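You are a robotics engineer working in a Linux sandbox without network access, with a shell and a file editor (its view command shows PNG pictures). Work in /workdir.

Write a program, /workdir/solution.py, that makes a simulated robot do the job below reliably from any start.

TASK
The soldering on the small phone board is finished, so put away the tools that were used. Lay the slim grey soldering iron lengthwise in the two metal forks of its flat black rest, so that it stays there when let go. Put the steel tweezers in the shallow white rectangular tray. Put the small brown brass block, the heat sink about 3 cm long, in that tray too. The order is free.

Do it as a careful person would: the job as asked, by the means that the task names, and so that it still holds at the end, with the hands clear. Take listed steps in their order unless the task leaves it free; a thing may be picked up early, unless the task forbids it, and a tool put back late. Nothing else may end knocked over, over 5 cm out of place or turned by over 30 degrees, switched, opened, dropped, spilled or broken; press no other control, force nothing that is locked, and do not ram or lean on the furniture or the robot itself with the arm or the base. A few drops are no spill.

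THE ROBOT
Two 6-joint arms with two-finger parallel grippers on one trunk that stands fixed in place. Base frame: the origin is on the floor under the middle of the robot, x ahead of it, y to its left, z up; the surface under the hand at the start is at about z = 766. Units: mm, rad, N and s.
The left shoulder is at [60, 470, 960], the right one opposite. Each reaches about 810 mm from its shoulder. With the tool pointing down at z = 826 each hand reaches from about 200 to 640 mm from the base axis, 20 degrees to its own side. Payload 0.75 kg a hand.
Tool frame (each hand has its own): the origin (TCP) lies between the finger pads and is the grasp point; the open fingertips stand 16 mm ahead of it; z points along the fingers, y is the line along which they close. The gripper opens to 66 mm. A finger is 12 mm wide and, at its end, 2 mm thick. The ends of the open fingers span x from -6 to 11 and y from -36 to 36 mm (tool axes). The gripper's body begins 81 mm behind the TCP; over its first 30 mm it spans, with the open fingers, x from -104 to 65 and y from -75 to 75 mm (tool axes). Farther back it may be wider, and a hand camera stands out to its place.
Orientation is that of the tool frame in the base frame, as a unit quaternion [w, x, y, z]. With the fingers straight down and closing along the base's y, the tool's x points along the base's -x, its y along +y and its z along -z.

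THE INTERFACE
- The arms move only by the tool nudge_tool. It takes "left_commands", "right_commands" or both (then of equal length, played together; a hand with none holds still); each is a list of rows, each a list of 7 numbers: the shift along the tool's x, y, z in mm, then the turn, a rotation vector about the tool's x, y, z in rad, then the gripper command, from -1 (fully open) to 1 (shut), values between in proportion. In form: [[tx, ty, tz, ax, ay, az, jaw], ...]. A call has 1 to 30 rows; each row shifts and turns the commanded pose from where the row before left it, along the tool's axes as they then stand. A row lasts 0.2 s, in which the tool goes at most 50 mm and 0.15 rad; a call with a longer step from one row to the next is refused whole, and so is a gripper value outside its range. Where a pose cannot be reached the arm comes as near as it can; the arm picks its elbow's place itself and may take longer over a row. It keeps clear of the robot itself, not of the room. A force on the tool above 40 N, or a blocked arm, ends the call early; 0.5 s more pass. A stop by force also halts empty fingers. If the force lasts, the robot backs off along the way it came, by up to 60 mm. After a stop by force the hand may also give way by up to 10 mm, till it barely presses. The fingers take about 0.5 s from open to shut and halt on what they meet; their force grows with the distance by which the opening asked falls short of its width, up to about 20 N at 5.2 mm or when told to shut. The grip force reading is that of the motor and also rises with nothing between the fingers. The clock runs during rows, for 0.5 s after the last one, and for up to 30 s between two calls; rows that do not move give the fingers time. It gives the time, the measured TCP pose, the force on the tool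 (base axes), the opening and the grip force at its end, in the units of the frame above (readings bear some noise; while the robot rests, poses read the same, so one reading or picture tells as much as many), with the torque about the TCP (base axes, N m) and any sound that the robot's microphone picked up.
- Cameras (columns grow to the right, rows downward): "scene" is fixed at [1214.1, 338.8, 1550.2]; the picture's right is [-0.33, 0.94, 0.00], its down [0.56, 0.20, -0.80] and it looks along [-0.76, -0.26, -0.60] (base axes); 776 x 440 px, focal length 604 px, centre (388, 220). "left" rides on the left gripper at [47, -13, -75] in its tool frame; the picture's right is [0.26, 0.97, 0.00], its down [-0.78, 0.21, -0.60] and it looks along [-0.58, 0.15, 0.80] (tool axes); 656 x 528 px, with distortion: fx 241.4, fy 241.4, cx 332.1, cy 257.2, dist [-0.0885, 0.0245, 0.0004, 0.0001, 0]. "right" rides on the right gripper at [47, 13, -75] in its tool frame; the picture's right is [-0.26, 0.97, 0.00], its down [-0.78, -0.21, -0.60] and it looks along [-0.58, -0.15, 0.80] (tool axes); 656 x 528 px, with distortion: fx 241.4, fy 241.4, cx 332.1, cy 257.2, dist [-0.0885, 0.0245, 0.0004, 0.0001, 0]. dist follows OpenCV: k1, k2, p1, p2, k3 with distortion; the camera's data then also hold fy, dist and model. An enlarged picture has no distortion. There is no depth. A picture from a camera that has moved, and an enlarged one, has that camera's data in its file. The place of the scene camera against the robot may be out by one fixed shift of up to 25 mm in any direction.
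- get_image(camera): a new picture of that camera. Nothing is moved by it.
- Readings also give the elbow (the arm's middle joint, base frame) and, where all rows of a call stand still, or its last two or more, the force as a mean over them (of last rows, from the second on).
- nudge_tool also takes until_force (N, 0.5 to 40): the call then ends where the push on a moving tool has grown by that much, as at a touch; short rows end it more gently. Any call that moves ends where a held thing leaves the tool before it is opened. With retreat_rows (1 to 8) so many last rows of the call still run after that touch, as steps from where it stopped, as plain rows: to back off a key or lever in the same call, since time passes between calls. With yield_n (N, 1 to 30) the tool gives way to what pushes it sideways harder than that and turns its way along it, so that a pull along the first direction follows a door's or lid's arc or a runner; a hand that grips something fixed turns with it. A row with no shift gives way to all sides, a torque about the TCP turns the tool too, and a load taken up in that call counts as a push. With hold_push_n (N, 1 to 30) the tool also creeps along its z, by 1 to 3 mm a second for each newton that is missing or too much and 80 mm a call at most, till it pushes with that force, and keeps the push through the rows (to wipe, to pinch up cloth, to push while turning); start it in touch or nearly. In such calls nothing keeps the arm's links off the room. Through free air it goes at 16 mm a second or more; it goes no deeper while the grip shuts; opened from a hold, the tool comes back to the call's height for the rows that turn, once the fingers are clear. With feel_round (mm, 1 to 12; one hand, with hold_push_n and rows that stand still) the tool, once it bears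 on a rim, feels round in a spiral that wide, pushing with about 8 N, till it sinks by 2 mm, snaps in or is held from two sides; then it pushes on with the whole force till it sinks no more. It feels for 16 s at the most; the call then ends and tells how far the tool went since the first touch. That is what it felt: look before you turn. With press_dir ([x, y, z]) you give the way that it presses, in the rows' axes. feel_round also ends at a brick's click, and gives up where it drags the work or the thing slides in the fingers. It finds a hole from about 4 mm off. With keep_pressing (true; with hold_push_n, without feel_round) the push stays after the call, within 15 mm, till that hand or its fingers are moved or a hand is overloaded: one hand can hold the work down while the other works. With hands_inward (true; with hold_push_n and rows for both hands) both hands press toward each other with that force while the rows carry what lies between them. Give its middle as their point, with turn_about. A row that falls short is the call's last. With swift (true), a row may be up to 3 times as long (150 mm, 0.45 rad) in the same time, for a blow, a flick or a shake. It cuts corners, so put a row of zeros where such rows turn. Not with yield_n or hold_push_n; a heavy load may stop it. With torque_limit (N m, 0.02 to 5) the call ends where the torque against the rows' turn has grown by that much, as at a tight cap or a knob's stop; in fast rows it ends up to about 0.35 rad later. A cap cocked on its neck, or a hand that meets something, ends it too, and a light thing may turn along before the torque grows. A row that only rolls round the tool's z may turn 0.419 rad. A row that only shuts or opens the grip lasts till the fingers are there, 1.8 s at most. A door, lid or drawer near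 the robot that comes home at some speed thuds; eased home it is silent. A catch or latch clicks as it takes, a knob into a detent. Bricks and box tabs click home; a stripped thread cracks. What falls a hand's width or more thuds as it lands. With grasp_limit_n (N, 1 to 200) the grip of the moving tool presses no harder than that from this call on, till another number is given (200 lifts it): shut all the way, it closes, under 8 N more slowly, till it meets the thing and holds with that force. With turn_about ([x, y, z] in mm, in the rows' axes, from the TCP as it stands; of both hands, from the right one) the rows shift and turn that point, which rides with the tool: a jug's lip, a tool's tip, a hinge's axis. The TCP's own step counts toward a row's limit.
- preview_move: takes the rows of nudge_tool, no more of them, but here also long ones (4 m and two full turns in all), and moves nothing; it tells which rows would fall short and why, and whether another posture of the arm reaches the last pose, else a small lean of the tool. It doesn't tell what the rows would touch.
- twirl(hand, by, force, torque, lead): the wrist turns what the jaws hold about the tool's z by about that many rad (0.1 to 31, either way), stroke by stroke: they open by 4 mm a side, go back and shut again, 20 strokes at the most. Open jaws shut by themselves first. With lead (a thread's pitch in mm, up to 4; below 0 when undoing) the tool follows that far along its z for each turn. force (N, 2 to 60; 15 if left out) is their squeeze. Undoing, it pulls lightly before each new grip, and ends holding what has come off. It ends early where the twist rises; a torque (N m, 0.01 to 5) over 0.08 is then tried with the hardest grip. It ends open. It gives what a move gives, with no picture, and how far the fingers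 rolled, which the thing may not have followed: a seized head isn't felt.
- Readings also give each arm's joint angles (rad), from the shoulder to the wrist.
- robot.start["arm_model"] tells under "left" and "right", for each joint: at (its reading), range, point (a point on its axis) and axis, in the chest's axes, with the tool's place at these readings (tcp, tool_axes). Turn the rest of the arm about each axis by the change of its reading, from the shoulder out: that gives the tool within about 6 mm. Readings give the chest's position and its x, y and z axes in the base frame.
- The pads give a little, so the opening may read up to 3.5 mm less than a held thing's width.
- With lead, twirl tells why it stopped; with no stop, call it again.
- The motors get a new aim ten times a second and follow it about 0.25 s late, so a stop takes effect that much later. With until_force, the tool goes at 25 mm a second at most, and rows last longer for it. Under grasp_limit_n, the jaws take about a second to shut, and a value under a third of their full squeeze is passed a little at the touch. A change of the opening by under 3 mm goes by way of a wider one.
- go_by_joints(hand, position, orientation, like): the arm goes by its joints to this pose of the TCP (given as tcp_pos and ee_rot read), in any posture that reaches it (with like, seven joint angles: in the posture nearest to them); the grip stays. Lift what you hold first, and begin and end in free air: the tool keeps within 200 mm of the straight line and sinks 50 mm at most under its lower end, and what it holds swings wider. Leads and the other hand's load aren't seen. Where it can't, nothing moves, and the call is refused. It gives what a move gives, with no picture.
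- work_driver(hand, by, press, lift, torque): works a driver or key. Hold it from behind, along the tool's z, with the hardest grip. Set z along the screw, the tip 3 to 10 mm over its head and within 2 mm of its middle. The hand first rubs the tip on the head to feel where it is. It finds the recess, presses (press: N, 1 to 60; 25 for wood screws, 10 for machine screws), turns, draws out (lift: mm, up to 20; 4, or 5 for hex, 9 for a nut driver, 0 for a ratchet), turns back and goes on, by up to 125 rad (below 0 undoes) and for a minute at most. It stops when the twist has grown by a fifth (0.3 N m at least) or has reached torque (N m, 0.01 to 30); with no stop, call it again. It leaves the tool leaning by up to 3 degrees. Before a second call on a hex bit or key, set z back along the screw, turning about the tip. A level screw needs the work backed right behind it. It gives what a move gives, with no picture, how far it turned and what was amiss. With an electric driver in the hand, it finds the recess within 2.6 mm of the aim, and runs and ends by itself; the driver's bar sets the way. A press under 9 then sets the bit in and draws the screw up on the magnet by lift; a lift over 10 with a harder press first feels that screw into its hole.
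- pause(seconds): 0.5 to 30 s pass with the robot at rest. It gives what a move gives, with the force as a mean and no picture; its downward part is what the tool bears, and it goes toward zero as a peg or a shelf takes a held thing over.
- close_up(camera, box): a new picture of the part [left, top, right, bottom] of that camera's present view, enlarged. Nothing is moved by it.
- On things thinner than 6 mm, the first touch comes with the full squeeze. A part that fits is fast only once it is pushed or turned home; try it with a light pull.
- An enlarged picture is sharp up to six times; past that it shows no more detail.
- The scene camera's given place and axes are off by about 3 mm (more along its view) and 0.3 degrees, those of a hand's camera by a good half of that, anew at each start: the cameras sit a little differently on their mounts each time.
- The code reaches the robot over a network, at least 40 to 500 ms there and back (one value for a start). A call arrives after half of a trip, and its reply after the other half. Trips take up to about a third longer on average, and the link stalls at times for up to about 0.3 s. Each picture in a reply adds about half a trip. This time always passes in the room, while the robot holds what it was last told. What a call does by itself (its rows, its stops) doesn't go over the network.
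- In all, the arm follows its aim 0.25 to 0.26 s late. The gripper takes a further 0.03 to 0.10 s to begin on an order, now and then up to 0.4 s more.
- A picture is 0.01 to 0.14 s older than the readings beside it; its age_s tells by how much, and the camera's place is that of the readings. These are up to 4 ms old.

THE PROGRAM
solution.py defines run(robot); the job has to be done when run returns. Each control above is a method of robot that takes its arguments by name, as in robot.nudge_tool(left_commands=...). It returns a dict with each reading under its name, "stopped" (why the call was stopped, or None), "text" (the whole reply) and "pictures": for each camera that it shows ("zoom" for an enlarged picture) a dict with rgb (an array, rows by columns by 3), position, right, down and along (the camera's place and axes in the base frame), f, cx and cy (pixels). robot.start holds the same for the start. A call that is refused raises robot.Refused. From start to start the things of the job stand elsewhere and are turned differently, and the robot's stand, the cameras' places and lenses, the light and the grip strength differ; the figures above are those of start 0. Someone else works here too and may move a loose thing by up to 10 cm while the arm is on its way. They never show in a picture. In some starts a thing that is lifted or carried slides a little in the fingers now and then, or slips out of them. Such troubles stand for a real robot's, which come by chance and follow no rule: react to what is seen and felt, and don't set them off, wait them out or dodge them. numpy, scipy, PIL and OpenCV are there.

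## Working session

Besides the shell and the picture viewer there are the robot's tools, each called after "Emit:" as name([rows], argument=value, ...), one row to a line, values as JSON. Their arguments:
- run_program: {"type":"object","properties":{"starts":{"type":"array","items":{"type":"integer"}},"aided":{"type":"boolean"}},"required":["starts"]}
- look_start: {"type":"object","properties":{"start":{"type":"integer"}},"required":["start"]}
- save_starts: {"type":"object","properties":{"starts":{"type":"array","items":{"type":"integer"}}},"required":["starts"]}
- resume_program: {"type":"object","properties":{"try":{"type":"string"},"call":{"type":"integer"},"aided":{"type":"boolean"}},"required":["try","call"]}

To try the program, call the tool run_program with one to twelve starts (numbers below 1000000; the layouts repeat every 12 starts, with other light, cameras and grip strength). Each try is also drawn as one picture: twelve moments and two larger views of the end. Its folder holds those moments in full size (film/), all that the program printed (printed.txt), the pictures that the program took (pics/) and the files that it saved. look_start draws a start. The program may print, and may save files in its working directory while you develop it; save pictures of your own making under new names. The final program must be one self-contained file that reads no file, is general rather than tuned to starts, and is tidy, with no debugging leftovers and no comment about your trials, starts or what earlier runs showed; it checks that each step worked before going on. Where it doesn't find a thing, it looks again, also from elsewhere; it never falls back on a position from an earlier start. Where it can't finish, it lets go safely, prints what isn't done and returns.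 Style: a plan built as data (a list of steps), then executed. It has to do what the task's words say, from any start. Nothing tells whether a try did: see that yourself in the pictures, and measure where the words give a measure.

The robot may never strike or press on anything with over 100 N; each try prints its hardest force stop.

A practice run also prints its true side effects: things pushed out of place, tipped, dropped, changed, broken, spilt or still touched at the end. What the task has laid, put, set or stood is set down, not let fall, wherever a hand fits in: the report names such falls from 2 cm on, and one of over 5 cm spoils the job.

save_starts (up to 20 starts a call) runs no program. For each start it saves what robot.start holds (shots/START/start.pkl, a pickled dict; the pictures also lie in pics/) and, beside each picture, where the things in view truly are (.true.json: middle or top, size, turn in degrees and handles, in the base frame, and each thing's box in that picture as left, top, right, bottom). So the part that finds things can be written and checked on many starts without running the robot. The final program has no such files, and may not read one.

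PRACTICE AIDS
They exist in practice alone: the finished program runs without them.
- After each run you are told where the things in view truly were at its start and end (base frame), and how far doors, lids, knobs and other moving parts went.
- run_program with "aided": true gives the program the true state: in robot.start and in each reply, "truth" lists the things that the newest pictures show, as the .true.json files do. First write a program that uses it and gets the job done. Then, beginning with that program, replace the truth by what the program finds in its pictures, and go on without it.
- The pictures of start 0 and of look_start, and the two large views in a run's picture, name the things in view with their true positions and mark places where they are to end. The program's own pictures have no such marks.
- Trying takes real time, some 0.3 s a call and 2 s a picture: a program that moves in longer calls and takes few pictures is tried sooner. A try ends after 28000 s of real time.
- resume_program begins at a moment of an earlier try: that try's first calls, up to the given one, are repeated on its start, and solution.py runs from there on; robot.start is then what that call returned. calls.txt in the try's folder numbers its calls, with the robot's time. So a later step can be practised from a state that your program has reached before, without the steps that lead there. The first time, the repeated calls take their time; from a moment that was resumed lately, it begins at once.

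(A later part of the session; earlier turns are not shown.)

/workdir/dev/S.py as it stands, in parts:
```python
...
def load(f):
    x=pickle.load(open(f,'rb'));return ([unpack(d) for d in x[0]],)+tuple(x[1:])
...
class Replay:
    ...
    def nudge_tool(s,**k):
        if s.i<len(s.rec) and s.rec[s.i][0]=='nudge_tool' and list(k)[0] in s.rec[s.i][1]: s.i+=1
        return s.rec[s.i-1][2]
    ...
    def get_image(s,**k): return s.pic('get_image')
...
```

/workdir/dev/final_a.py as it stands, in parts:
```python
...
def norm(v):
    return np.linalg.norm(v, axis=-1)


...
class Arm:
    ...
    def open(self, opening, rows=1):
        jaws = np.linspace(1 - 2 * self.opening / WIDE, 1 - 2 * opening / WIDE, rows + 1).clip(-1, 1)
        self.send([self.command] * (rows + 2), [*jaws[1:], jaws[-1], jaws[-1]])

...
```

View /tmp/a.png

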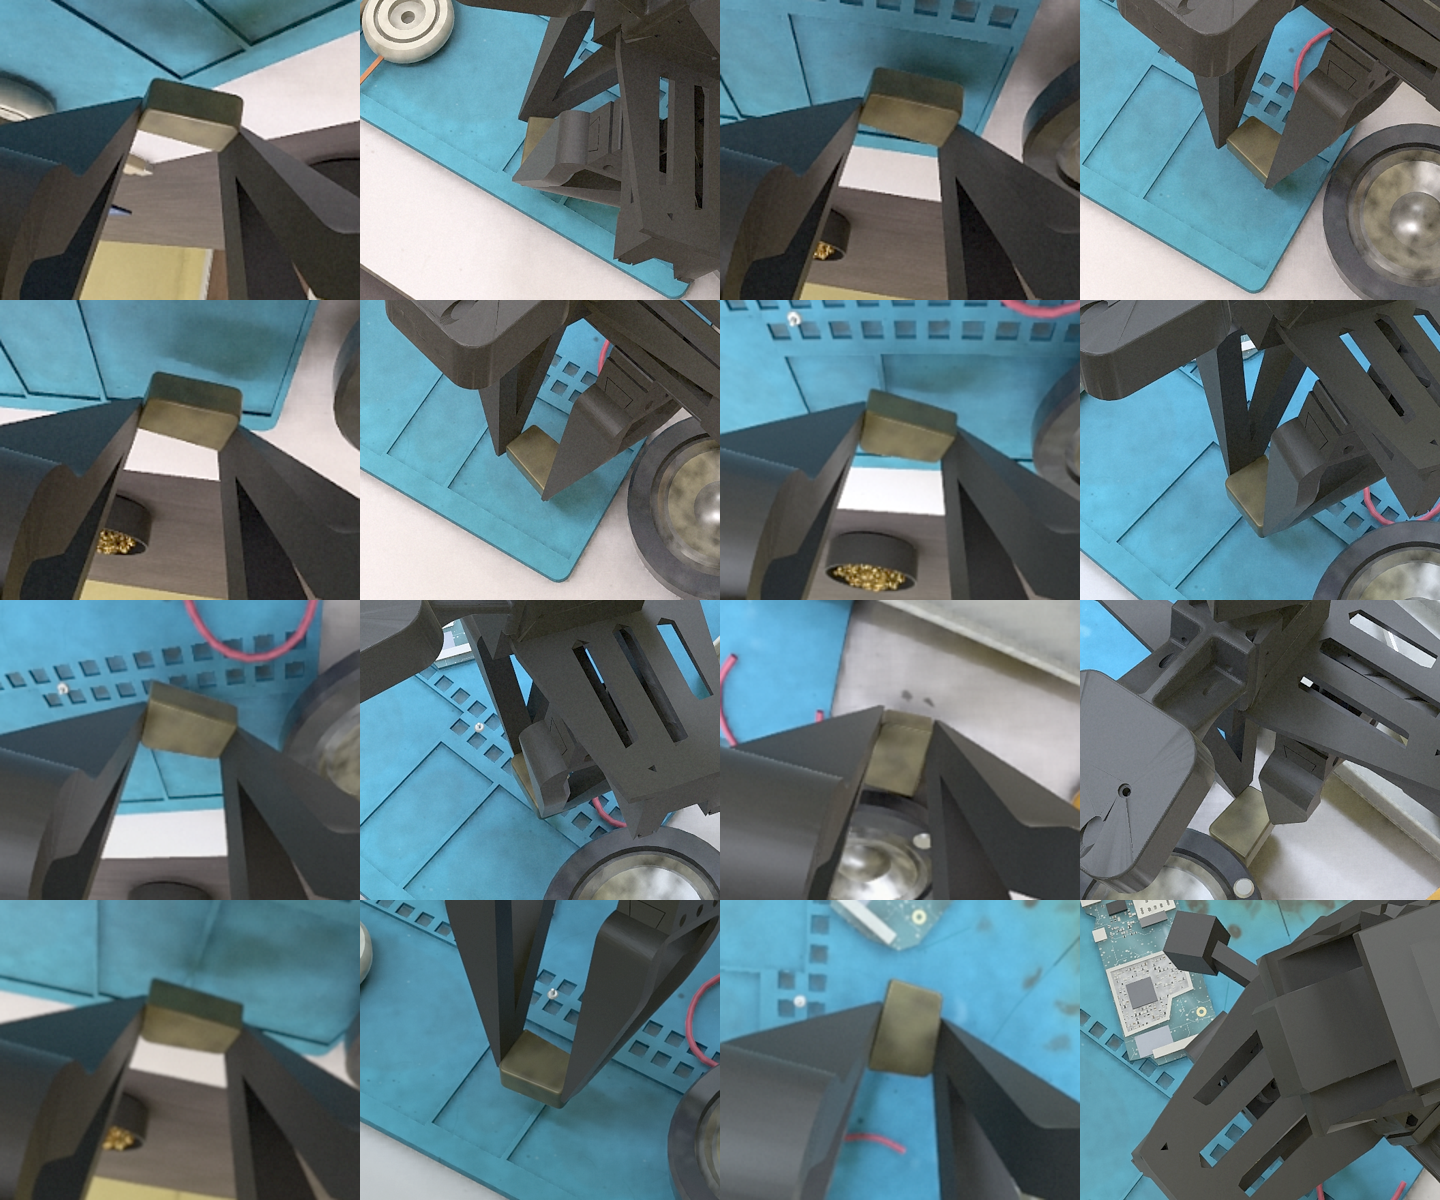

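```bash
cd /workdir; for s in 1002 1006 1010 1011; do echo $s; awk 'NR>=108{printf "%s:%s:%s ", $1,$2,substr($4,1,1)}' runs/025_start$s/calls.txt | cut -c1-1300; echo; done; grep -v -E 'nudge_tool$|close_up$|get_image$' runs/025_start1006/calls.txt | head; ls runs/025_start1006/film
```

```text
1002
108:273.1:n 109:273.5:g 110:274.2:c 111:277.7:n 112:279.5:n 113:281.5:n 114:281.9:g 115:282.7:c 116:285.8:n 117:287.6:n 118:289.8:n 119:291.8:n 120:292.1:g 121:292.8:c 122:295.5:n 123:297.4:n 124:300.3:n 125:303.2:n 126:305.7:n 127:306.0:g 128:306.7:c 129:310.4:n 130:315.9:n 131:319.2:n 132:321.7:n 133:323.5:n 134:325.6:n 135:330.7:n 136:332.3:n 137:332.6:c 138:333.1:c 139:333.6:c 140:334.1:c 141:338.3:n 142:338.7:g 143:339.2:c 144:342.5:n 145:342.9:g 146:343.4:c 147:347.9:n 148:352.1:n 149:352.4:g 150:352.9:c 151:355.7:n 152:356.1:g 153:356.6:c 154:360.8:n 155:393.8:n 156:395.5:n 157:397.9:n 158:399.8:n 159:400.1:g 160:400.7:c 161:404.1:n 162:405.9:n 163:407.8:n 164:409.7:n 165:410.1:g 166:410.7:c 167:413.8:n 168:415.8:n 169:417.9:n 170:420.0:n 171:420.4:g 172:421.0:c 173:424.9:n 174:427.2:n 175:429.7:n 176:431.6:n 177:434.8:n 178:437.7:n 179:440.2:n 180:442.5:n 181:444.8:n 182:447.0:n 183:447.3:g 184:447.9:c 185:453.0:n 186:456.1:n 187:458.6:n 188:460.5:n 189:462.4:n 190:467.8:n 191:469.5:n 192:469.8:c 193:470.3:c 194:470.8:c 195:471.3:c 196:475.6:n 197:475.9:g 198:476.5:c 199:479.7:n 200:480.1:g 201:480.6:c 202:485.0:n 203:489.3:n 204:489.6:g 205:490.1:c 206:492.9:n 207:493.2:g 208:493.7:c 209:497.9:n 210:531.0:n 211:532.8:n 212:534.7:n 213:536.3:n 214:538.9:n 215:540.8:n 216:

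1006
108:251.7:n 109:254.0:n 110:255.3:n 111:257.8:n 112:258.0:g 113:258.6:c 114:261.5:n 115:263.2:n 116:265.1:n 117:266.8:n 118:267.0:g 119:267.6:c 120:270.6:n 121:272.3:n 122:274.2:n 123:275.9:n 124:276.1:g 125:276.6:c 126:279.1:n 127:280.8:n 128:282.7:n 129:285.4:n 130:288.2:n 131:288.4:g 132:288.9:c 133:292.4:n 134:299.3:n 135:300.7:n 136:304.6:n 137:307.2:n 138:308.9:n 139:310.7:n 140:312.4:n 141:314.2:n 142:320.5:n 143:322.5:n 144:324.4:n 145:326.1:n 146:329.4:n 147:331.4:n 148:333.3:n 149:335.4:n 150:337.3:n 151:339.4:n 152:342.8:n 153:346.2:n 154:348.3:n 155:350.4:n 156:356.2:n 157:357.8:n 158:357.9:c 159:358.3:c 160:358.6:c 161:358.9:c 162:359.2:c 163:359.5:c 164:363.6:n 165:363.8:g 166:364.1:c 167:367.1:n 168:367.3:g 169:367.6:c 170:371.9:n 171:376.0:n 172:376.2:g 173:376.6:c 174:379.2:n 175:379.4:g 176:379.7:c 177:383.8:n 178:420.4:n 179:423.8:n 180:425.3:n 181:427.6:n 182:429.4:n 183:429.6:g 184:430.2:c 185:433.3:n 186:435.2:n 187:437.1:n 188:439.0:n 189:439.2:g 190:439.7:c 191:442.5:n 192:444.2:n 193:445.9:n 194:447.6:n 195:447.8:g 196:448.3:c 197:451.2:n 198:452.9:n 199:454.6:n 200:457.7:n 201:460.4:n 202:462.8:n 203:464.9:n 204:465.1:g 205:465.6:c 206:469.3:n 207:471.0:n 208:472.8:n 209:479.1:n 210:479.3:g 211:479.8:c 212:484.2:n 213:485.9:n 214:486.1:g 215:486.5:c 216:

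1010
108:248.1:n 109:248.3:g 110:248.8:c 111:251.6:n 112:256.9:n 113:258.6:n 114:260.1:n 115:260.2:c 116:260.6:c 117:260.9:c 118:261.2:c 119:265.0:n 120:265.2:g 121:265.5:c 122:268.5:n 123:268.7:g 124:269.0:c 125:273.3:n 126:277.4:n 127:277.6:g 128:277.9:c 129:280.5:n 130:280.7:g 131:281.0:c 132:285.0:n 133:312.9:n 134:314.4:n 135:316.7:n 136:318.4:n 137:318.6:g 138:319.0:c 139:322.3:n 140:322.5:g 141:322.9:c 142:326.2:n 143:327.9:n 144:329.6:n 145:329.8:g 146:330.2:c 147:332.8:n 148:334.5:n 149:337.4:n 150:340.2:n 151:342.9:n 152:344.9:n 153:345.1:g 154:345.5:c 155:350.0:n 156:352.3:n 157:354.6:n 158:359.6:n 159:361.3:n 160:362.8:n 161:362.9:c 162:363.3:c 163:363.6:c 164:363.9:c 165:367.9:n 166:368.2:g 167:368.5:c 168:371.5:n 169:371.7:g 170:372.0:c 171:376.3:n 172:380.4:n 173:380.6:g 174:380.9:c 175:383.5:n 176:383.7:g 177:384.0:c 178:388.1:n 179:415.3:n 180:416.8:n 181:419.1:n 182:420.9:n 183:422.6:n 184:422.9:g 185:423.3:c 186:426.4:n 187:428.1:n 188:428.3:g 189:428.7:c 190:432.2:n 191:432.4:g 192:432.8:c 193:435.5:n 194:437.4:n 195:439.1:n 196:442.0:n 197:444.7:n 198:446.8:n 199:447.0:g 200:447.5:c 201:451.2:n 202:454.5:n 203:456.4:n 204:458.6:n 205:460.5:n 206:464.8:n 207:466.3:n 208:466.5:c 209:466.8:c 210:467.1:c 211:467.4:c 212:471.5:n 213:471.7:g 214:472.0:c 215:475.0:n 216:

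1011
108:268.5:n 109:270.3:n 110:272.1:n 111:272.3:g 112:272.9:c 113:275.8:n 114:277.8:n 115:279.6:n 116:285.0:n 117:286.6:n 118:286.8:c 119:287.2:c 120:287.6:c 121:288.0:c 122:288.4:c 123:288.9:c 124:293.0:n 125:293.3:g 126:293.7:c 127:296.8:n 128:297.0:g 129:297.4:c 130:301.8:n 131:306.0:n 132:306.3:g 133:306.7:c 134:309.4:n 135:309.7:g 136:310.1:c 137:314.2:n 138:348.0:n 139:349.6:n 140:352.0:n 141:353.7:n 142:354.0:g 143:354.6:c 144:357.9:n 145:359.7:n 146:361.5:n 147:363.3:n 148:363.6:g 149:364.4:c 150:367.6:n 151:369.3:n 152:369.6:g 153:370.4:c 154:373.1:n 155:375.0:n 156:377.0:n 157:380.0:n 158:382.8:n 159:385.5:n 160:385.8:g 161:386.4:c 162:390.8:n 163:393.5:n 164:396.0:n 165:401.2:n 166:403.0:n 167:405.4:n 168:405.6:c 169:406.0:c 170:406.4:c 171:406.9:c 172:407.3:c 173:407.7:c 174:411.9:n 175:412.1:g 176:412.5:c 177:415.7:n 178:415.9:g 179:416.4:c 180:420.7:n 181:425.0:n 182:425.3:g 183:425.7:c 184:428.4:n 185:428.6:g 186:429.1:c 187:433.2:n 188:466.4:n 189:468.0:n 190:470.4:n 191:470.7:g 192:471.2:c 193:474.6:n 194:476.4:n 195:476.7:g 196:477.2:c 197:480.6:n 198:482.6:n 199:484.4:n 200:486.2:n 201:486.5:g 202:487.1:c 203:490.0:n 204:492.0:n 205:494.8:n 206:497.7:n 207:500.7:n 208:500.9:g 209:501.5:c 210:505.9:n 211:512.3:n 212:514.0:n 213:514.3:g 214:514.8:c 215:520.0:n 216:

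00_0s.png
01_26s.png
02_77s.png
03_105s.png
04_125s.png
05_163s.png
06_193s.png
07_245s.png
08_288s.png
09_364s.png
10_444s.png
11_533s.png
```

View /workdir/runs/025_start1006/film.png

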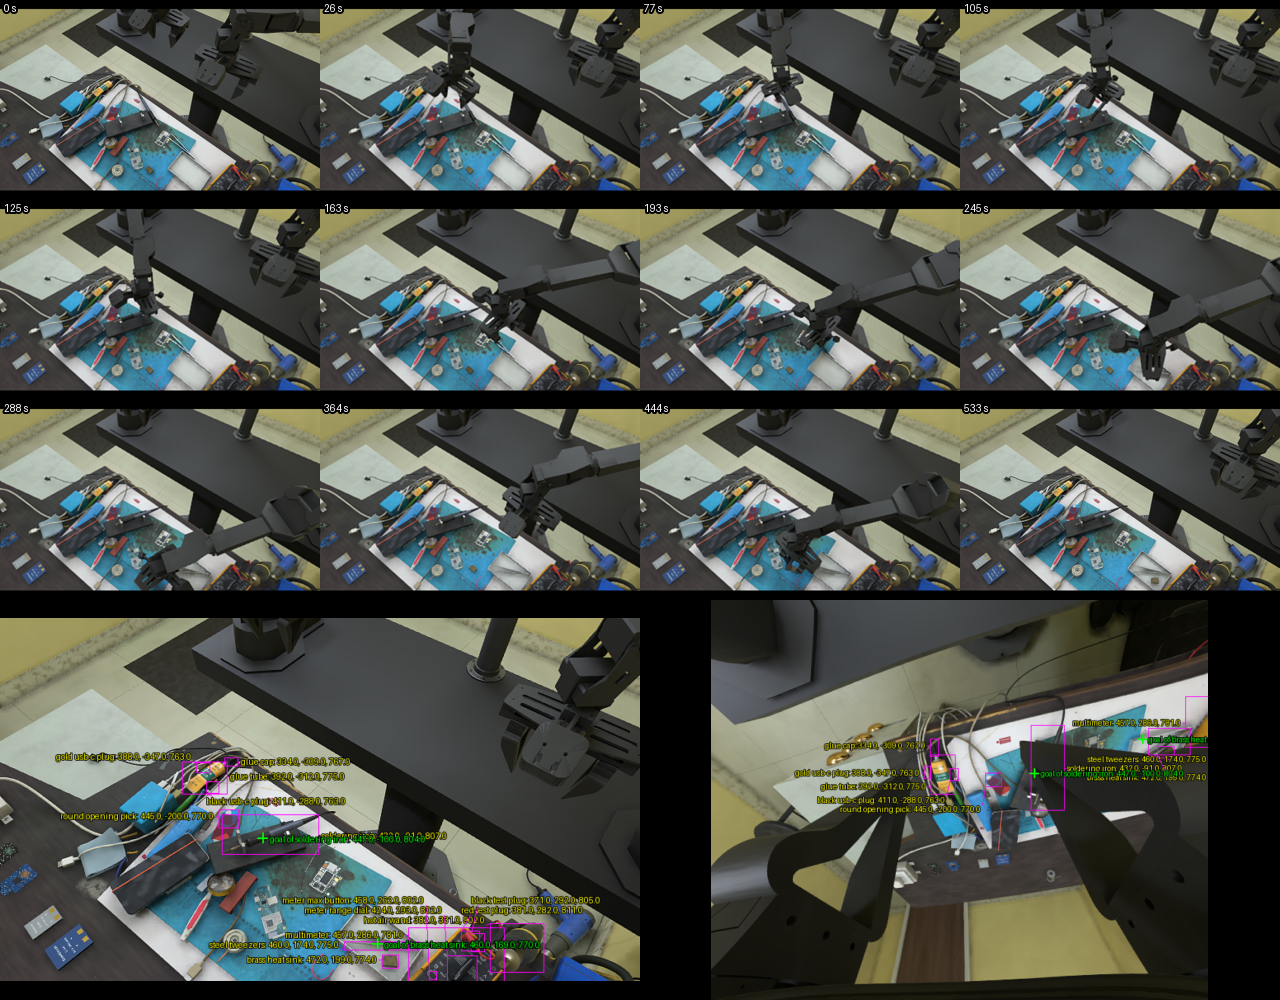

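```bash
cd /workdir; cat > solution.py <<'EOF'
def run(robot):
    print(robot.start['text'][:1500].replace('\n',' | '))
    r=robot.get_image(camera='scene')
    print([(x.get('centre'),x.get('yaw'),x.get('tilt')) for x in r.get('truth') or [] if 'heat' in x['name']])
    robot.get_image(camera='left')
EOF
```

```text
(no output)
```

Emit:
resume_program(try="025_start1006", call=134, aided=true)

```text
start 1006: the program ran to its end; ended at 300 s after 2 calls; force stops 0; side effects: brass block is still touched; picture: runs/026_start1006/film.png
truly, at the start (base frame, mm): soldering iron middle [366.0, -87.0, 776.0], turned -23.0 degrees; iron rest top [447.0, -102.0, 804.0], turned 153.0 degrees; steel tweezers middle [411.0, 98.0, 775.0], turned 173.0 degrees; parts tray top [460.0, 170.0, 770.0], turned -92.0 degrees; brass heat sink middle [538.0, 67.0, 774.0], turned -105.0 degrees; hot air wand middle [382.0, 331.0, 902.0], turned -96.0 degrees; red test plug middle [381.0, 282.0, 811.0], turned -99.0 degrees; tweezer leaf middle [402.0, 100.0, 775.0], turned to -0.0 degrees (shut 0.0, open 10.0); black test plug middle [371.0, 292.0, 805.0], turned -99.0 degrees; meter max button middle [458.0, 262.0, 802.0], slid to -0.0 (shut 0.0, open 2.0); meter range dial middle [424.0, 293.0, 802.0], turned to -0.0 degrees (shut -120.0, open 120.0); sim holder middle [400.0, 24.0, 772.0], turned -83.0 degrees; parts tray middle [460.0, 170.0, 774.0], turned -90.0 degrees; phone main board middle [422.0, 32.0, 771.0], turned -83.0 degrees; shield can middle [424.0, 16.0, 772.0], turned -83.0 degrees; iron rest middle [459.0, -107.0, 801.0], turned -116.0 degrees
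truly, at the end (base frame, mm): soldering iron middle [432.0, -91.0, 807.0], turned -115.0 degrees; iron rest top [447.0, -100.0, 804.0], turned 153.0 degrees; steel tweezers middle [462.0, 173.0, 775.0], turned -149.0 degrees; parts tray top [460.0, 170.0, 770.0], turned -92.0 degrees; brass heat sink middle [519.0, 89.0, 799.0], turned -134.0 degrees; wire offcut middle [548.0, 123.0, 771.0], turned -90.0 degrees; tiny screw middle [571.0, 64.0, 771.0], turned -90.0 degrees; speaker driver middle [589.0, 167.0, 778.0], turned -90.0 degrees; parts tray middle [460.0, 170.0, 774.0], turned -90.0 degrees; keypad phone board middle [533.0, -4.0, 771.0], turned -30.0 degrees; tweezer leaf middle [454.0, 169.0, 775.0], turned to -0.0 degrees (shut 0.0, open 10.0); phone main board middle [422.0, 32.0, 771.0], turned -83.0 degrees; soldering mat middle [514.0, -28.0, 768.0], turned -83.0 degrees; shield can middle [424.0, 16.0, 772.0], turned -83.0 degrees; desoldering braid reel middle [617.0, -12.0, 775.0], turned -90.0 degrees; sim holder middle [400.0, 24.0, 772.0], turned -83.0 degrees
truly, parts that move: tweezer leaf turns from 0 (shut) to 10 (open) degrees: -0 at the start, -0 to 10.5 on the way, -0 at the end; meter max button slides from 0 (shut) to 2 (open) mm: -0 at the start, -0 to -0 on the way, -0 at the end; meter range dial turns from -120 (shut) to 120 (open) degrees: -0 at the start, -0 to -0 on the way, -0 at the end; iron temperature knob turns from -120 (shut) to 120 (open) degrees: 0 at the start, 0 to 0 on the way, 0 at the end; air flow knob turns from -120 (shut) to 120 (open) degrees: -120 at the start, -120 to -120 on the way, -120 at the end; iron switch slides from 0 (shut) to 12 (open) mm: -0 at the start, -0 to -0 on the way, -0 at the end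; meter hold button slides from 0 (shut) to 2 (open) mm: -0 at the start, -0 to -0 on the way, -0 at the end
clock: 299.3 | left_tcp_pos: [525.7, 94.2, 818.8] | left_ee_rot: [-0.178, -0.44, 0.876, -0.086] | left_ft_force: [-11.5, 6.8, 4.2] | left_ft_torque: [-0.04, 0.02, 0.05] | left_opening: 16.4 | left_grasp_force: 20.4 | left_joint angles: [0.55, 1.21, 0.0, 0.387, 0.396, 1.588, 1.478] | left_elbow: [316.9, 312.1, 1011.0] | right_tcp_pos: [250.4, -219.7, 1061.5] | right_ee_rot: [0.019, 0.019, 0.999, 0.021] | right_ft_force: [0.1, 0.7, 0.0] | right_ft_torque: [0.03, 0.04, 0.03] | right_opening: 65.7 | right_grasp_force: 0.2 | right_joint angles: [0.923, -0.185, 0.0, 1.773, -0.003, 1.497, 0.962] | right_elbow: [62.1, -466.7, 1265.8] | left joints allow a turn about the tool's z of: [0.0, 0.0] | chest position: [0.1, -0.1, 960.0] | chest axes: [[1.0, 0.0, 0.0], [0.0, 1.0, 0.0], [0.0, 0.0, 1.0]]
[([519.0, 89.0, 799.0], -134.0, 3)]
```

Emit:
resume_program(try="025_start1002", call=129, aided=true)

```text
start 1002: the program ran to its end; ended at 311 s after 2 calls; force stops 0; side effects: brass block is still touched; picture: runs/027_start1002/film.png
truly, at the start (base frame, mm): soldering iron middle [416.0, -37.0, 776.0], turned -23.0 degrees; iron rest top [497.0, -49.0, 804.0], turned 153.0 degrees; steel tweezers middle [461.0, 148.0, 775.0], turned 173.0 degrees; parts tray top [510.0, 220.0, 770.0], turned -92.0 degrees; brass heat sink middle [674.0, 128.0, 774.0], turned -158.0 degrees; hot air wand middle [432.0, 381.0, 902.0], turned -96.0 degrees; red test plug middle [431.0, 332.0, 811.0], turned -99.0 degrees; round opening pick middle [495.0, -150.0, 770.0], turned -90.0 degrees; dirty usb cable middle [504.0, -117.0, 771.0]; iron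 rest middle [509.0, -55.0, 801.0], turned -117.0 degrees; red backing film middle [515.0, -140.0, 770.0], turned -90.0 degrees; black test plug middle [421.0, 342.0, 805.0], turned -99.0 degrees; black usb-c plug middle [461.0, -238.0, 763.0], turned -86.0 degrees; cable tag middle [445.0, -245.0, 762.0], turned -90.0 degrees; glue cap middle [384.0, -259.0, 767.0], turned -93.0 degrees; glue tube middle [442.0, -262.0, 775.0], turned -93.0 degrees
truly, at the end (base frame, mm): soldering iron middle [482.0, -41.0, 807.0], turned -111.0 degrees; iron rest top [497.0, -49.0, 803.0], turned 153.0 degrees; steel tweezers middle [510.0, 223.0, 775.0], turned -151.0 degrees; parts tray top [510.0, 220.0, 770.0], turned -92.0 degrees; brass heat sink middle [676.0, 129.0, 806.0], turned -157.0 degrees; tiny screw middle [621.0, 114.0, 771.0], turned -90.0 degrees; desoldering braid reel middle [667.0, 38.0, 775.0], turned -90.0 degrees; speaker driver middle [639.0, 217.0, 778.0], turned -90.0 degrees; brown usb plug middle [730.0, 21.0, 770.0], turned -88.0 degrees; keypad phone board middle [583.0, 46.0, 771.0], turned -30.0 degrees; brass wool middle [815.0, 120.0, 776.0], turned -90.0 degrees; tip cleaner cup middle [815.0, 120.0, 772.0], turned -90.0 degrees; soldering mat middle [564.0, 22.0, 768.0], turned -83.0 degrees; red rubbing stone middle [593.0, -19.0, 776.0], turned -82.0 degrees; cleaning toothbrush middle [635.0, -54.0, 777.0], turned -73.0 degrees; parts tray middle [510.0, 220.0, 774.0], turned -90.0 degrees
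truly, parts that move: uv torch button slides from 0 (shut) to 2 (open) mm: -0 at the start, -0 to -0 on the way, -0 at the end; iron temperature knob turns from -120 (shut) to 120 (open) degrees: 0 at the start, 0 to 0 on the way, 0 at the end; tweezer leaf turns from 0 (shut) to 10 (open) degrees: -0 at the start, -0 to 9 on the way, -0 at the end; meter range dial turns from -120 (shut) to 120 (open) degrees: -0 at the start, -0 to -0 on the way, -0 at the end; meter max button slides from 0 (shut) to 2 (open) mm: -0 at the start, -0 to -0 on the way, -0 at the end; meter hold button slides from 0 (shut) to 2 (open) mm: -0 at the start, -0 to -0 on the way, -0 at the end
clock: 310.4 | left_tcp_pos: [674.6, 124.3, 817.5] | left_ee_rot: [0.301, 0.437, 0.835, -0.147] | left_ft_force: [20.1, -7.9, -1.0] | left_ft_torque: [0.19, 0.16, -0.11] | left_opening: 23.9 | left_grasp_force: 20.3 | left_joint angles: [0.424, 1.148, 0.0, 0.611, 0.438, 0.815, -0.75] | left_elbow: [331.8, 347.0, 1029.0] | right_tcp_pos: [259.0, -224.9, 1062.8] | right_ee_rot: [-0.019, 0.023, 0.999, 0.014] | right_ft_force: [0.2, 0.4, -0.1] | right_ft_torque: [-0.02, 0.0, 0.0] | right_opening: 66.0 | right_grasp_force: 0.0 | right_joint angles: [0.859, -0.141, 0.0, 1.723, 0.047, 1.566, 0.904] | right_elbow: [71.0, -458.1, 1265.0] | left joints allow a turn about the tool's z of: [2.269, -3.665] | chest position: [0.2, -0.0, 960.1] | chest axes: [[1.0, 0.0, 0.0], [0.0, 1.0, 0.0], [0.0, 0.0, 1.0]]
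[([677.0, 129.0, 806.0], -157.0, 1)]
```

```bash
cd /workdir; python3 -c "
import pickle
d=pickle.load(open('shots/0/start.pkl','rb'))
print(d['arm_model']['left']['range'])
"; grep -h -o "STOP.*" runs/0[012]*/log.txt | cut -c1-110 | sort | uniq -c | sort -rn | head; grep -c STOP runs/01[2-9]*/log.txt runs/024*/log.txt | grep -v ':0'; grep -h "grasp left\|grasp right\|berth" runs/01[2-9]*/log.txt runs/024*/log.txt | grep -o "span.*" | awk '{gsub(/[\[\]]/," "); print $2,$8}' | sort -k2 -n | tail -20 | tr '\n' ';'
```

```text
[[-3.05433, 3.05433], [-1.81514, 1.22173], [0.0, 0.0], [0.03491, 3.10669], [-3.05433, 3.05433], [-1.8326, 2.19911], [-3.05433, 3.05433]]
     56 STOP injected chest axes: [[1.0, 0.0, 0.0], [0.0, 1.0, 0.0], [0.0, 0.0, 1.0]]
      6 STOP stopped in row 5 (left hand): the force on the tool passed its limit at 40 N (the readings are from after
      3 STOP stopped in row 4 (left hand): the force on the tool passed its limit at 40 N (the readings are from after
      1 STOP stopped in row 8 (left hand): the force on the tool passed its limit at 40 N (the readings are from after
      1 STOP stopped in row 7 (left hand): the force on the tool passed its limit at 40 N (the readings are from after
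      1 STOP stopped in row 6 (left hand): the force on the tool passed its limit at 40 N (the readings are from after
      1 STOP stopped in row 14 (left hand): the held thing left the tool; the commanded pose is now the measured one c
runs/012_start42/log.txt:4
runs/014_start82/log.txt:3
runs/014_start83/log.txt:3
runs/014_start84/log.txt:3
runs/014_start85/log.txt:3
runs/016_start86/log.txt:3
runs/016_start87/log.txt:3
runs/016_start88/log.txt:3
runs/016_start89/log.txt:3
runs/016_start90/log.txt:5
runs/017_start90/log.txt:6
runs/017_start91/log.txt:3
runs/017_start92/log.txt:3
runs/017_start93/log.txt:3
runs/018_start93/log.txt:3
runs/018_start94/log.txt:3
runs/018_start95/log.txt:2
runs/018_start96/log.txt:3
runs/018_start97/log.txt:3
runs/018_start98/log.txt:3
510 1.12;514 1.12;519 1.12;519 1.12;542 1.12;520 1.13;520 1.13;523 1.13;489 1.15;508 1.15;523 1.15;523 1.15;563 1.16;586 1.19;498 1.22;522 1.22;526 1.24;536 1.26;579 1.27;575 1.29;
```

View /workdir/runs/026_start1006/film.png

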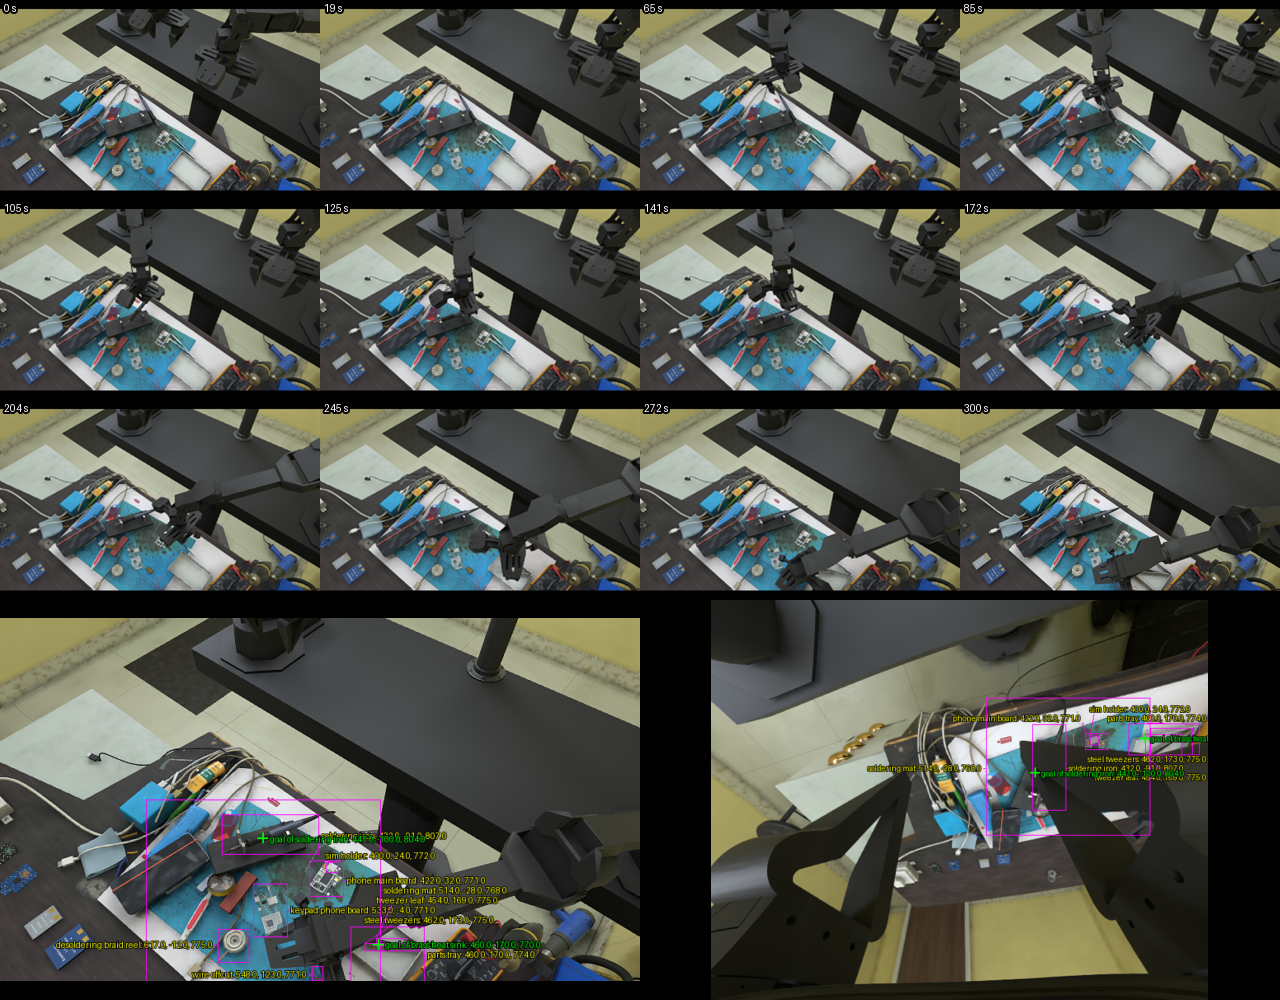

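```bash
cd /workdir; cat > solution.py <<'EOF'
import numpy as np, cv2
def R(q):
    w,*v=q; v=np.array(v); n=np.linalg.norm(v); return cv2.Rodrigues(v/n*2*np.arctan2(n,w))[0]
def show(r,tag):
    t=[x for x in r.get('truth') or [] if 'heat' in x['name']][0]
    print(tag,r['clock'],r['left_tcp_pos'],r['left_opening'],r['left_grasp_force'],(R(r['left_ee_rot']).T@(np.array(t['centre'])-r['left_tcp_pos'])).round(1),t['tilt'],r['stopped'])
def run(robot):
    r=robot.nudge_tool(left_commands=[[0]*6+[1]]*2); show(r,'still')
    for i in range(3):
        r=robot.nudge_tool(left_commands=[[0]*6+[1]]*20); show(r,'still')
    for i in range(8):
        d=R(r['left_ee_rot']).T@np.array([-8,6,0])*(1 if i%4<2 else -1)
        r=robot.nudge_tool(left_commands=[[*map(float,d*s),0,0,0,1] for s in (.3,.7,1,1,1,1,.7,.3)]); show(r,'move')
EOF
```

```text
(no output)
```

Emit:
resume_program(try="025_start1002", call=129, aided=true)

```text
start 1002: the program ran to its end; ended at 346 s after 12 calls; force stops 0; side effects: none; picture: runs/028_start1002/film.png
truly, at the start (base frame, mm): soldering iron middle [416.0, -37.0, 776.0], turned -23.0 degrees; iron rest top [497.0, -49.0, 804.0], turned 153.0 degrees; steel tweezers middle [461.0, 148.0, 775.0], turned 173.0 degrees; parts tray top [510.0, 220.0, 770.0], turned -92.0 degrees; brass heat sink middle [674.0, 128.0, 774.0], turned -158.0 degrees; hot air wand middle [432.0, 381.0, 902.0], turned -96.0 degrees; red test plug middle [431.0, 332.0, 811.0], turned -99.0 degrees; round opening pick middle [495.0, -150.0, 770.0], turned -90.0 degrees; dirty usb cable middle [504.0, -117.0, 771.0]; iron rest middle [509.0, -55.0, 801.0], turned -117.0 degrees; red backing film middle [515.0, -140.0, 770.0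], turned -90.0 degrees; black test plug middle [421.0, 342.0, 805.0], turned -99.0 degrees; black usb-c plug middle [461.0, -238.0, 763.0], turned -86.0 degrees; cable tag middle [445.0, -245.0, 762.0], turned -90.0 degrees; glue cap middle [384.0, -259.0, 767.0], turned -93.0 degrees; glue tube middle [442.0, -262.0, 775.0], turned -93.0 degrees
truly, at the end (base frame, mm): soldering iron middle [482.0, -40.0, 807.0], turned -111.0 degrees; iron rest top [497.0, -49.0, 803.0], turned 153.0 degrees; steel tweezers middle [510.0, 223.0, 775.0], turned -151.0 degrees; parts tray top [510.0, 220.0, 770.0], turned -92.0 degrees; brass heat sink middle [572.0, 194.0, 773.0], turned -124.0 degrees; tiny screw middle [621.0, 114.0, 771.0], turned -90.0 degrees; desoldering braid reel middle [667.0, 38.0, 775.0], turned -90.0 degrees; speaker driver middle [639.0, 217.0, 778.0], turned -90.0 degrees; brown usb plug middle [730.0, 21.0, 770.0], turned -88.0 degrees; keypad phone board middle [582.0, 46.0, 771.0], turned -30.0 degrees; brass wool middle [815.0, 120.0, 776.0], turned -90.0 degrees; wire offcut middle [570.0, 206.0, 767.0], turned -96.0 degrees; tip cleaner cup middle [815.0, 120.0, 772.0], turned -90.0 degrees; soldering mat middle [564.0, 22.0, 768.0], turned -83.0 degrees; red rubbing stone middle [593.0, -19.0, 776.0], turned -82.0 degrees; cleaning toothbrush middle [635.0, -54.0, 777.0], turned -73.0 degrees
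truly, parts that move: tweezer leaf turns from 0 (shut) to 10 (open) degrees: -0 at the start, -0 to -0 on the way, -0 at the end; meter max button slides from 0 (shut) to 2 (open) mm: -0 at the start, -0 to -0 on the way, -0 at the end; meter hold button slides from 0 (shut) to 2 (open) mm: -0 at the start, -0 to -0 on the way, -0 at the end
still 311.6 [674.4, 124.1, 817.4] 23.9 20.2 [9.6 3.9 7. ] 1 None
still 316.4 [674.1, 124.3, 817.1] 23.9 20.4 [9.2 4.1 6.9] 1 None
still 321.2 [674.1, 124.1, 817.6] 23.9 20.5 [9.6 4.2 7.2] 1 None
still 326.1 [674.5, 123.7, 818.8] 23.9 20.2 [8.5 4.3 7.1] 1 None
move 328.6 [623.6, 159.0, 804.6] 23.9 21.0 [8.9 5.6 7.8] 0 None
move 330.9 [586.1, 189.5, 813.9] 0.0 16.0 [-12.3  12.   61.5] 0 stopped in row 8 (left hand): the held thing left the tool; the commanded pose is now the measured one
move 333.4 [633.3, 152.8, 812.9] 0.0 15.9 [31.2 -5.8 24.7] 0 None
move 335.8 [679.0, 120.1, 811.5] 0.0 16.0 [ 71.3 -24.8  -9.7] 0 None
move 338.3 [625.1, 155.3, 791.1] 0.0 16.1 [18.4 -2.8  7.5] 0 None
move 340.7 [577.9, 190.3, 792.6] 0.0 15.9 [17.  -2.7 11.7] 8 None
move 343.1 [629.2, 156.6, 813.1] 0.0 15.9 [ 74.2 -26.3  -8.8] 8 None
move 345.8 [677.4, 120.5, 812.1] 0.0 16.1 [117.9 -45.5 -45.4] 8 None
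```

```bash
cd /workdir; cat > dev/t57.py <<'EOF'
import glob,re,sys,numpy as np
np.set_printoptions(precision=1,suppress=True,linewidth=200)
from collections import Counter
N=Counter()
for f in sorted(glob.glob('runs/0*/log.txt')):
    if int(f[5:8])<int(sys.argv[1]): continue
    step='';g='';o=None
    for l in open(f):
        if 'STEP' in l:
            step=l.split('STEP ')[1].strip()
            if step.startswith('carry'): N[step]+=1
        m=re.search(r'detect heat sink .*@(.*?),',l)
        if m: yaw=float(m[1])
        m=re.search(r'grasp (\w+) \(.*?\] ([\d.]+) .*yaw (\S+) z \[(.*?)\] span (\d+)',l)
        if m: z=np.array(m[4].split(),float); g=f"w {m[2]} rel {(float(m[3])-yaw+180)%360-180:5.0f} lean {np.degrees(np.arccos(-z[2].clip(-1,1))):3.0f}"
        if 'left the tool' in l or 'slipped' in l and 'FAULT' not in open(f).read(): print(f[5:-8],step,g,l[:90].strip())
        m=re.search(r'inspect .*\) \[(.*?)\].*opening (\S+)',l)
        if m:
            d=np.array(m[1].split(),float)
            if step.startswith('set_down') and (np.linalg.norm(d[:3])>2.5 or abs(float(m[2])-o)>0.25 and 'heat' in step): print(f[5:-8],l.split()[0],step,g if 'heat' in step else '',d,o,m[2])
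            o=float(m[2])
print(N)
EOF
python3 dev/t57.py 8
```

```text
009_start31 139 set_down tweezers  [ 1.5  0.7  4.2  0.  -1.4 -0.3] 1.3 1.3
009_start36 128 set_down heat sink w 17.5 rel    -0 lean  30 [ 1.5 -0.  -0.4  0.   1.3  1.5] 15.9 15.6
012_start38 set_down tweezers w 11. rel  -144 lean   0 104 209s SETBACK it slipped out of the fingers
012_start38 take tweezers w 11. rel  -137 lean   0 313 787s SETBACK it slipped out of the fingers
012_start73 93 set_down tweezers  [-5.7 -0.  -2.1 -0.  -3.4  0.1] 1.1 1.1
013_start43 96 set_down tweezers  [-9.   0.5 -1.2  0.1  0.6 -1.4] 1.6 1.6
013_start76 90 set_down tweezers  [ 1.   0.7  2.9  0.  -0.9 -0.2] 1.3 1.3
013_start76 137 set_down heat sink w 17.5 rel  -180 lean  24 [-1.1 -0.   0.7 -0.  -0.3 -0.2] 16.4 16.1
013_start81 102 set_down tweezers  [ 0.3 -0.7 -5.3  0.1  8.5 -1.1] 3.4 3.4
013_start81 144 set_down heat sink w 24.5 rel    90 lean  24 [ 2.2  0.1 -3.6 -0.1  3.9  1.4] 23.9 23.8
014_start83 98 set_down soldering iron  [-1.9  0.1  7.4  0.   4.9  0.2] 11.6 11.6
014_start85 575 set_down heat sink w 24.5 rel    90 lean   0 [  0.   -0.    2.8  -0.1 -16.9  -1.1] 23.8 23.8
016_start86 252 set_down tweezers  [ 5.8  0.5  1.3  0.1 -7.1 -0.8] 8.4 8.4
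016_start89 270 set_down tweezers  [ 0.8  0.5  3.6 -0.   4.6 -0.7] 8.5 8.5
016_start90 227 set_down tweezers  [-12.9  -0.    1.1  -0.    1.2  -0.1] 3.6 3.6
017_start90 358 set_down heat sink w 24.5 rel    98 lean  35 [-7.9 -0.2 -1.3 -0.  -6.7 -0.5] 22.5 22.5
017_start90 set_down heat sink w 24.5 rel    98 lean  35 359 799s STOP stopped in row 14 (left hand): the held thing left the tool; the commanded p
017_start90 set_down heat sink w 24.5 rel    98 lean  35 stopped in row 14 (left hand): the held thing left the tool; the commanded pose is now the
017_start92 301 set_down heat sink w 24.5 rel   -83 lean  11 [ 2.5 -0.1 -5.6  0.1  0.3 -0.5] 24.6 24.5
018_start93 214 set_down tweezers  [ 0.5 -0.8  3.8 -0.1  1.9 -1. ] 1.3 1.3
018_start95 281 set_down tweezers  [-1.4 -0.3 -3.6 -0.1  4.1 -0.8] 8.2 8.
018_start95 295 set_down tweezers  [ 2.9  0.  -1.5 -0.   2.2 -0.1] 8.0 8.
018_start95 306 set_down tweezers  [ 7.   0.4  1.1 -0.1  1.9 -0.6] 8.0 8.
018_start95 364 set_down tweezers  [3.3 0.2 2.6 0.  0.9 0.3] 9.0 9.
018_start97 221 set_down tweezers  [-1.4  0.8  6.5  0.1  7.3 -0.7] 8.5 8.5
024_start112 95 set_down tweezers  [ 2.1  0.1  1.9  0.1 -8.2  1.6] 1.4 1.4
024_start112 128 set_down heat sink w 18.5 rel  -180 lean  30 [-2.3  0.2  4.  -0.  -4.1 -1.3] 17.1 17.1
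024_start114 96 set_down tweezers  [ 4.8  0.   1.1  0.   3.6 -0.3] 1.7 1.7
024_start114 149 set_down heat sink w 25. rel    96 lean  40 [ 0.5 -0.   0.3  0.  -0.6  0.1] 24.4 24.1
Counter({'carry soldering iron': 88, 'carry tweezers': 83, 'carry heat sink': 66})
```

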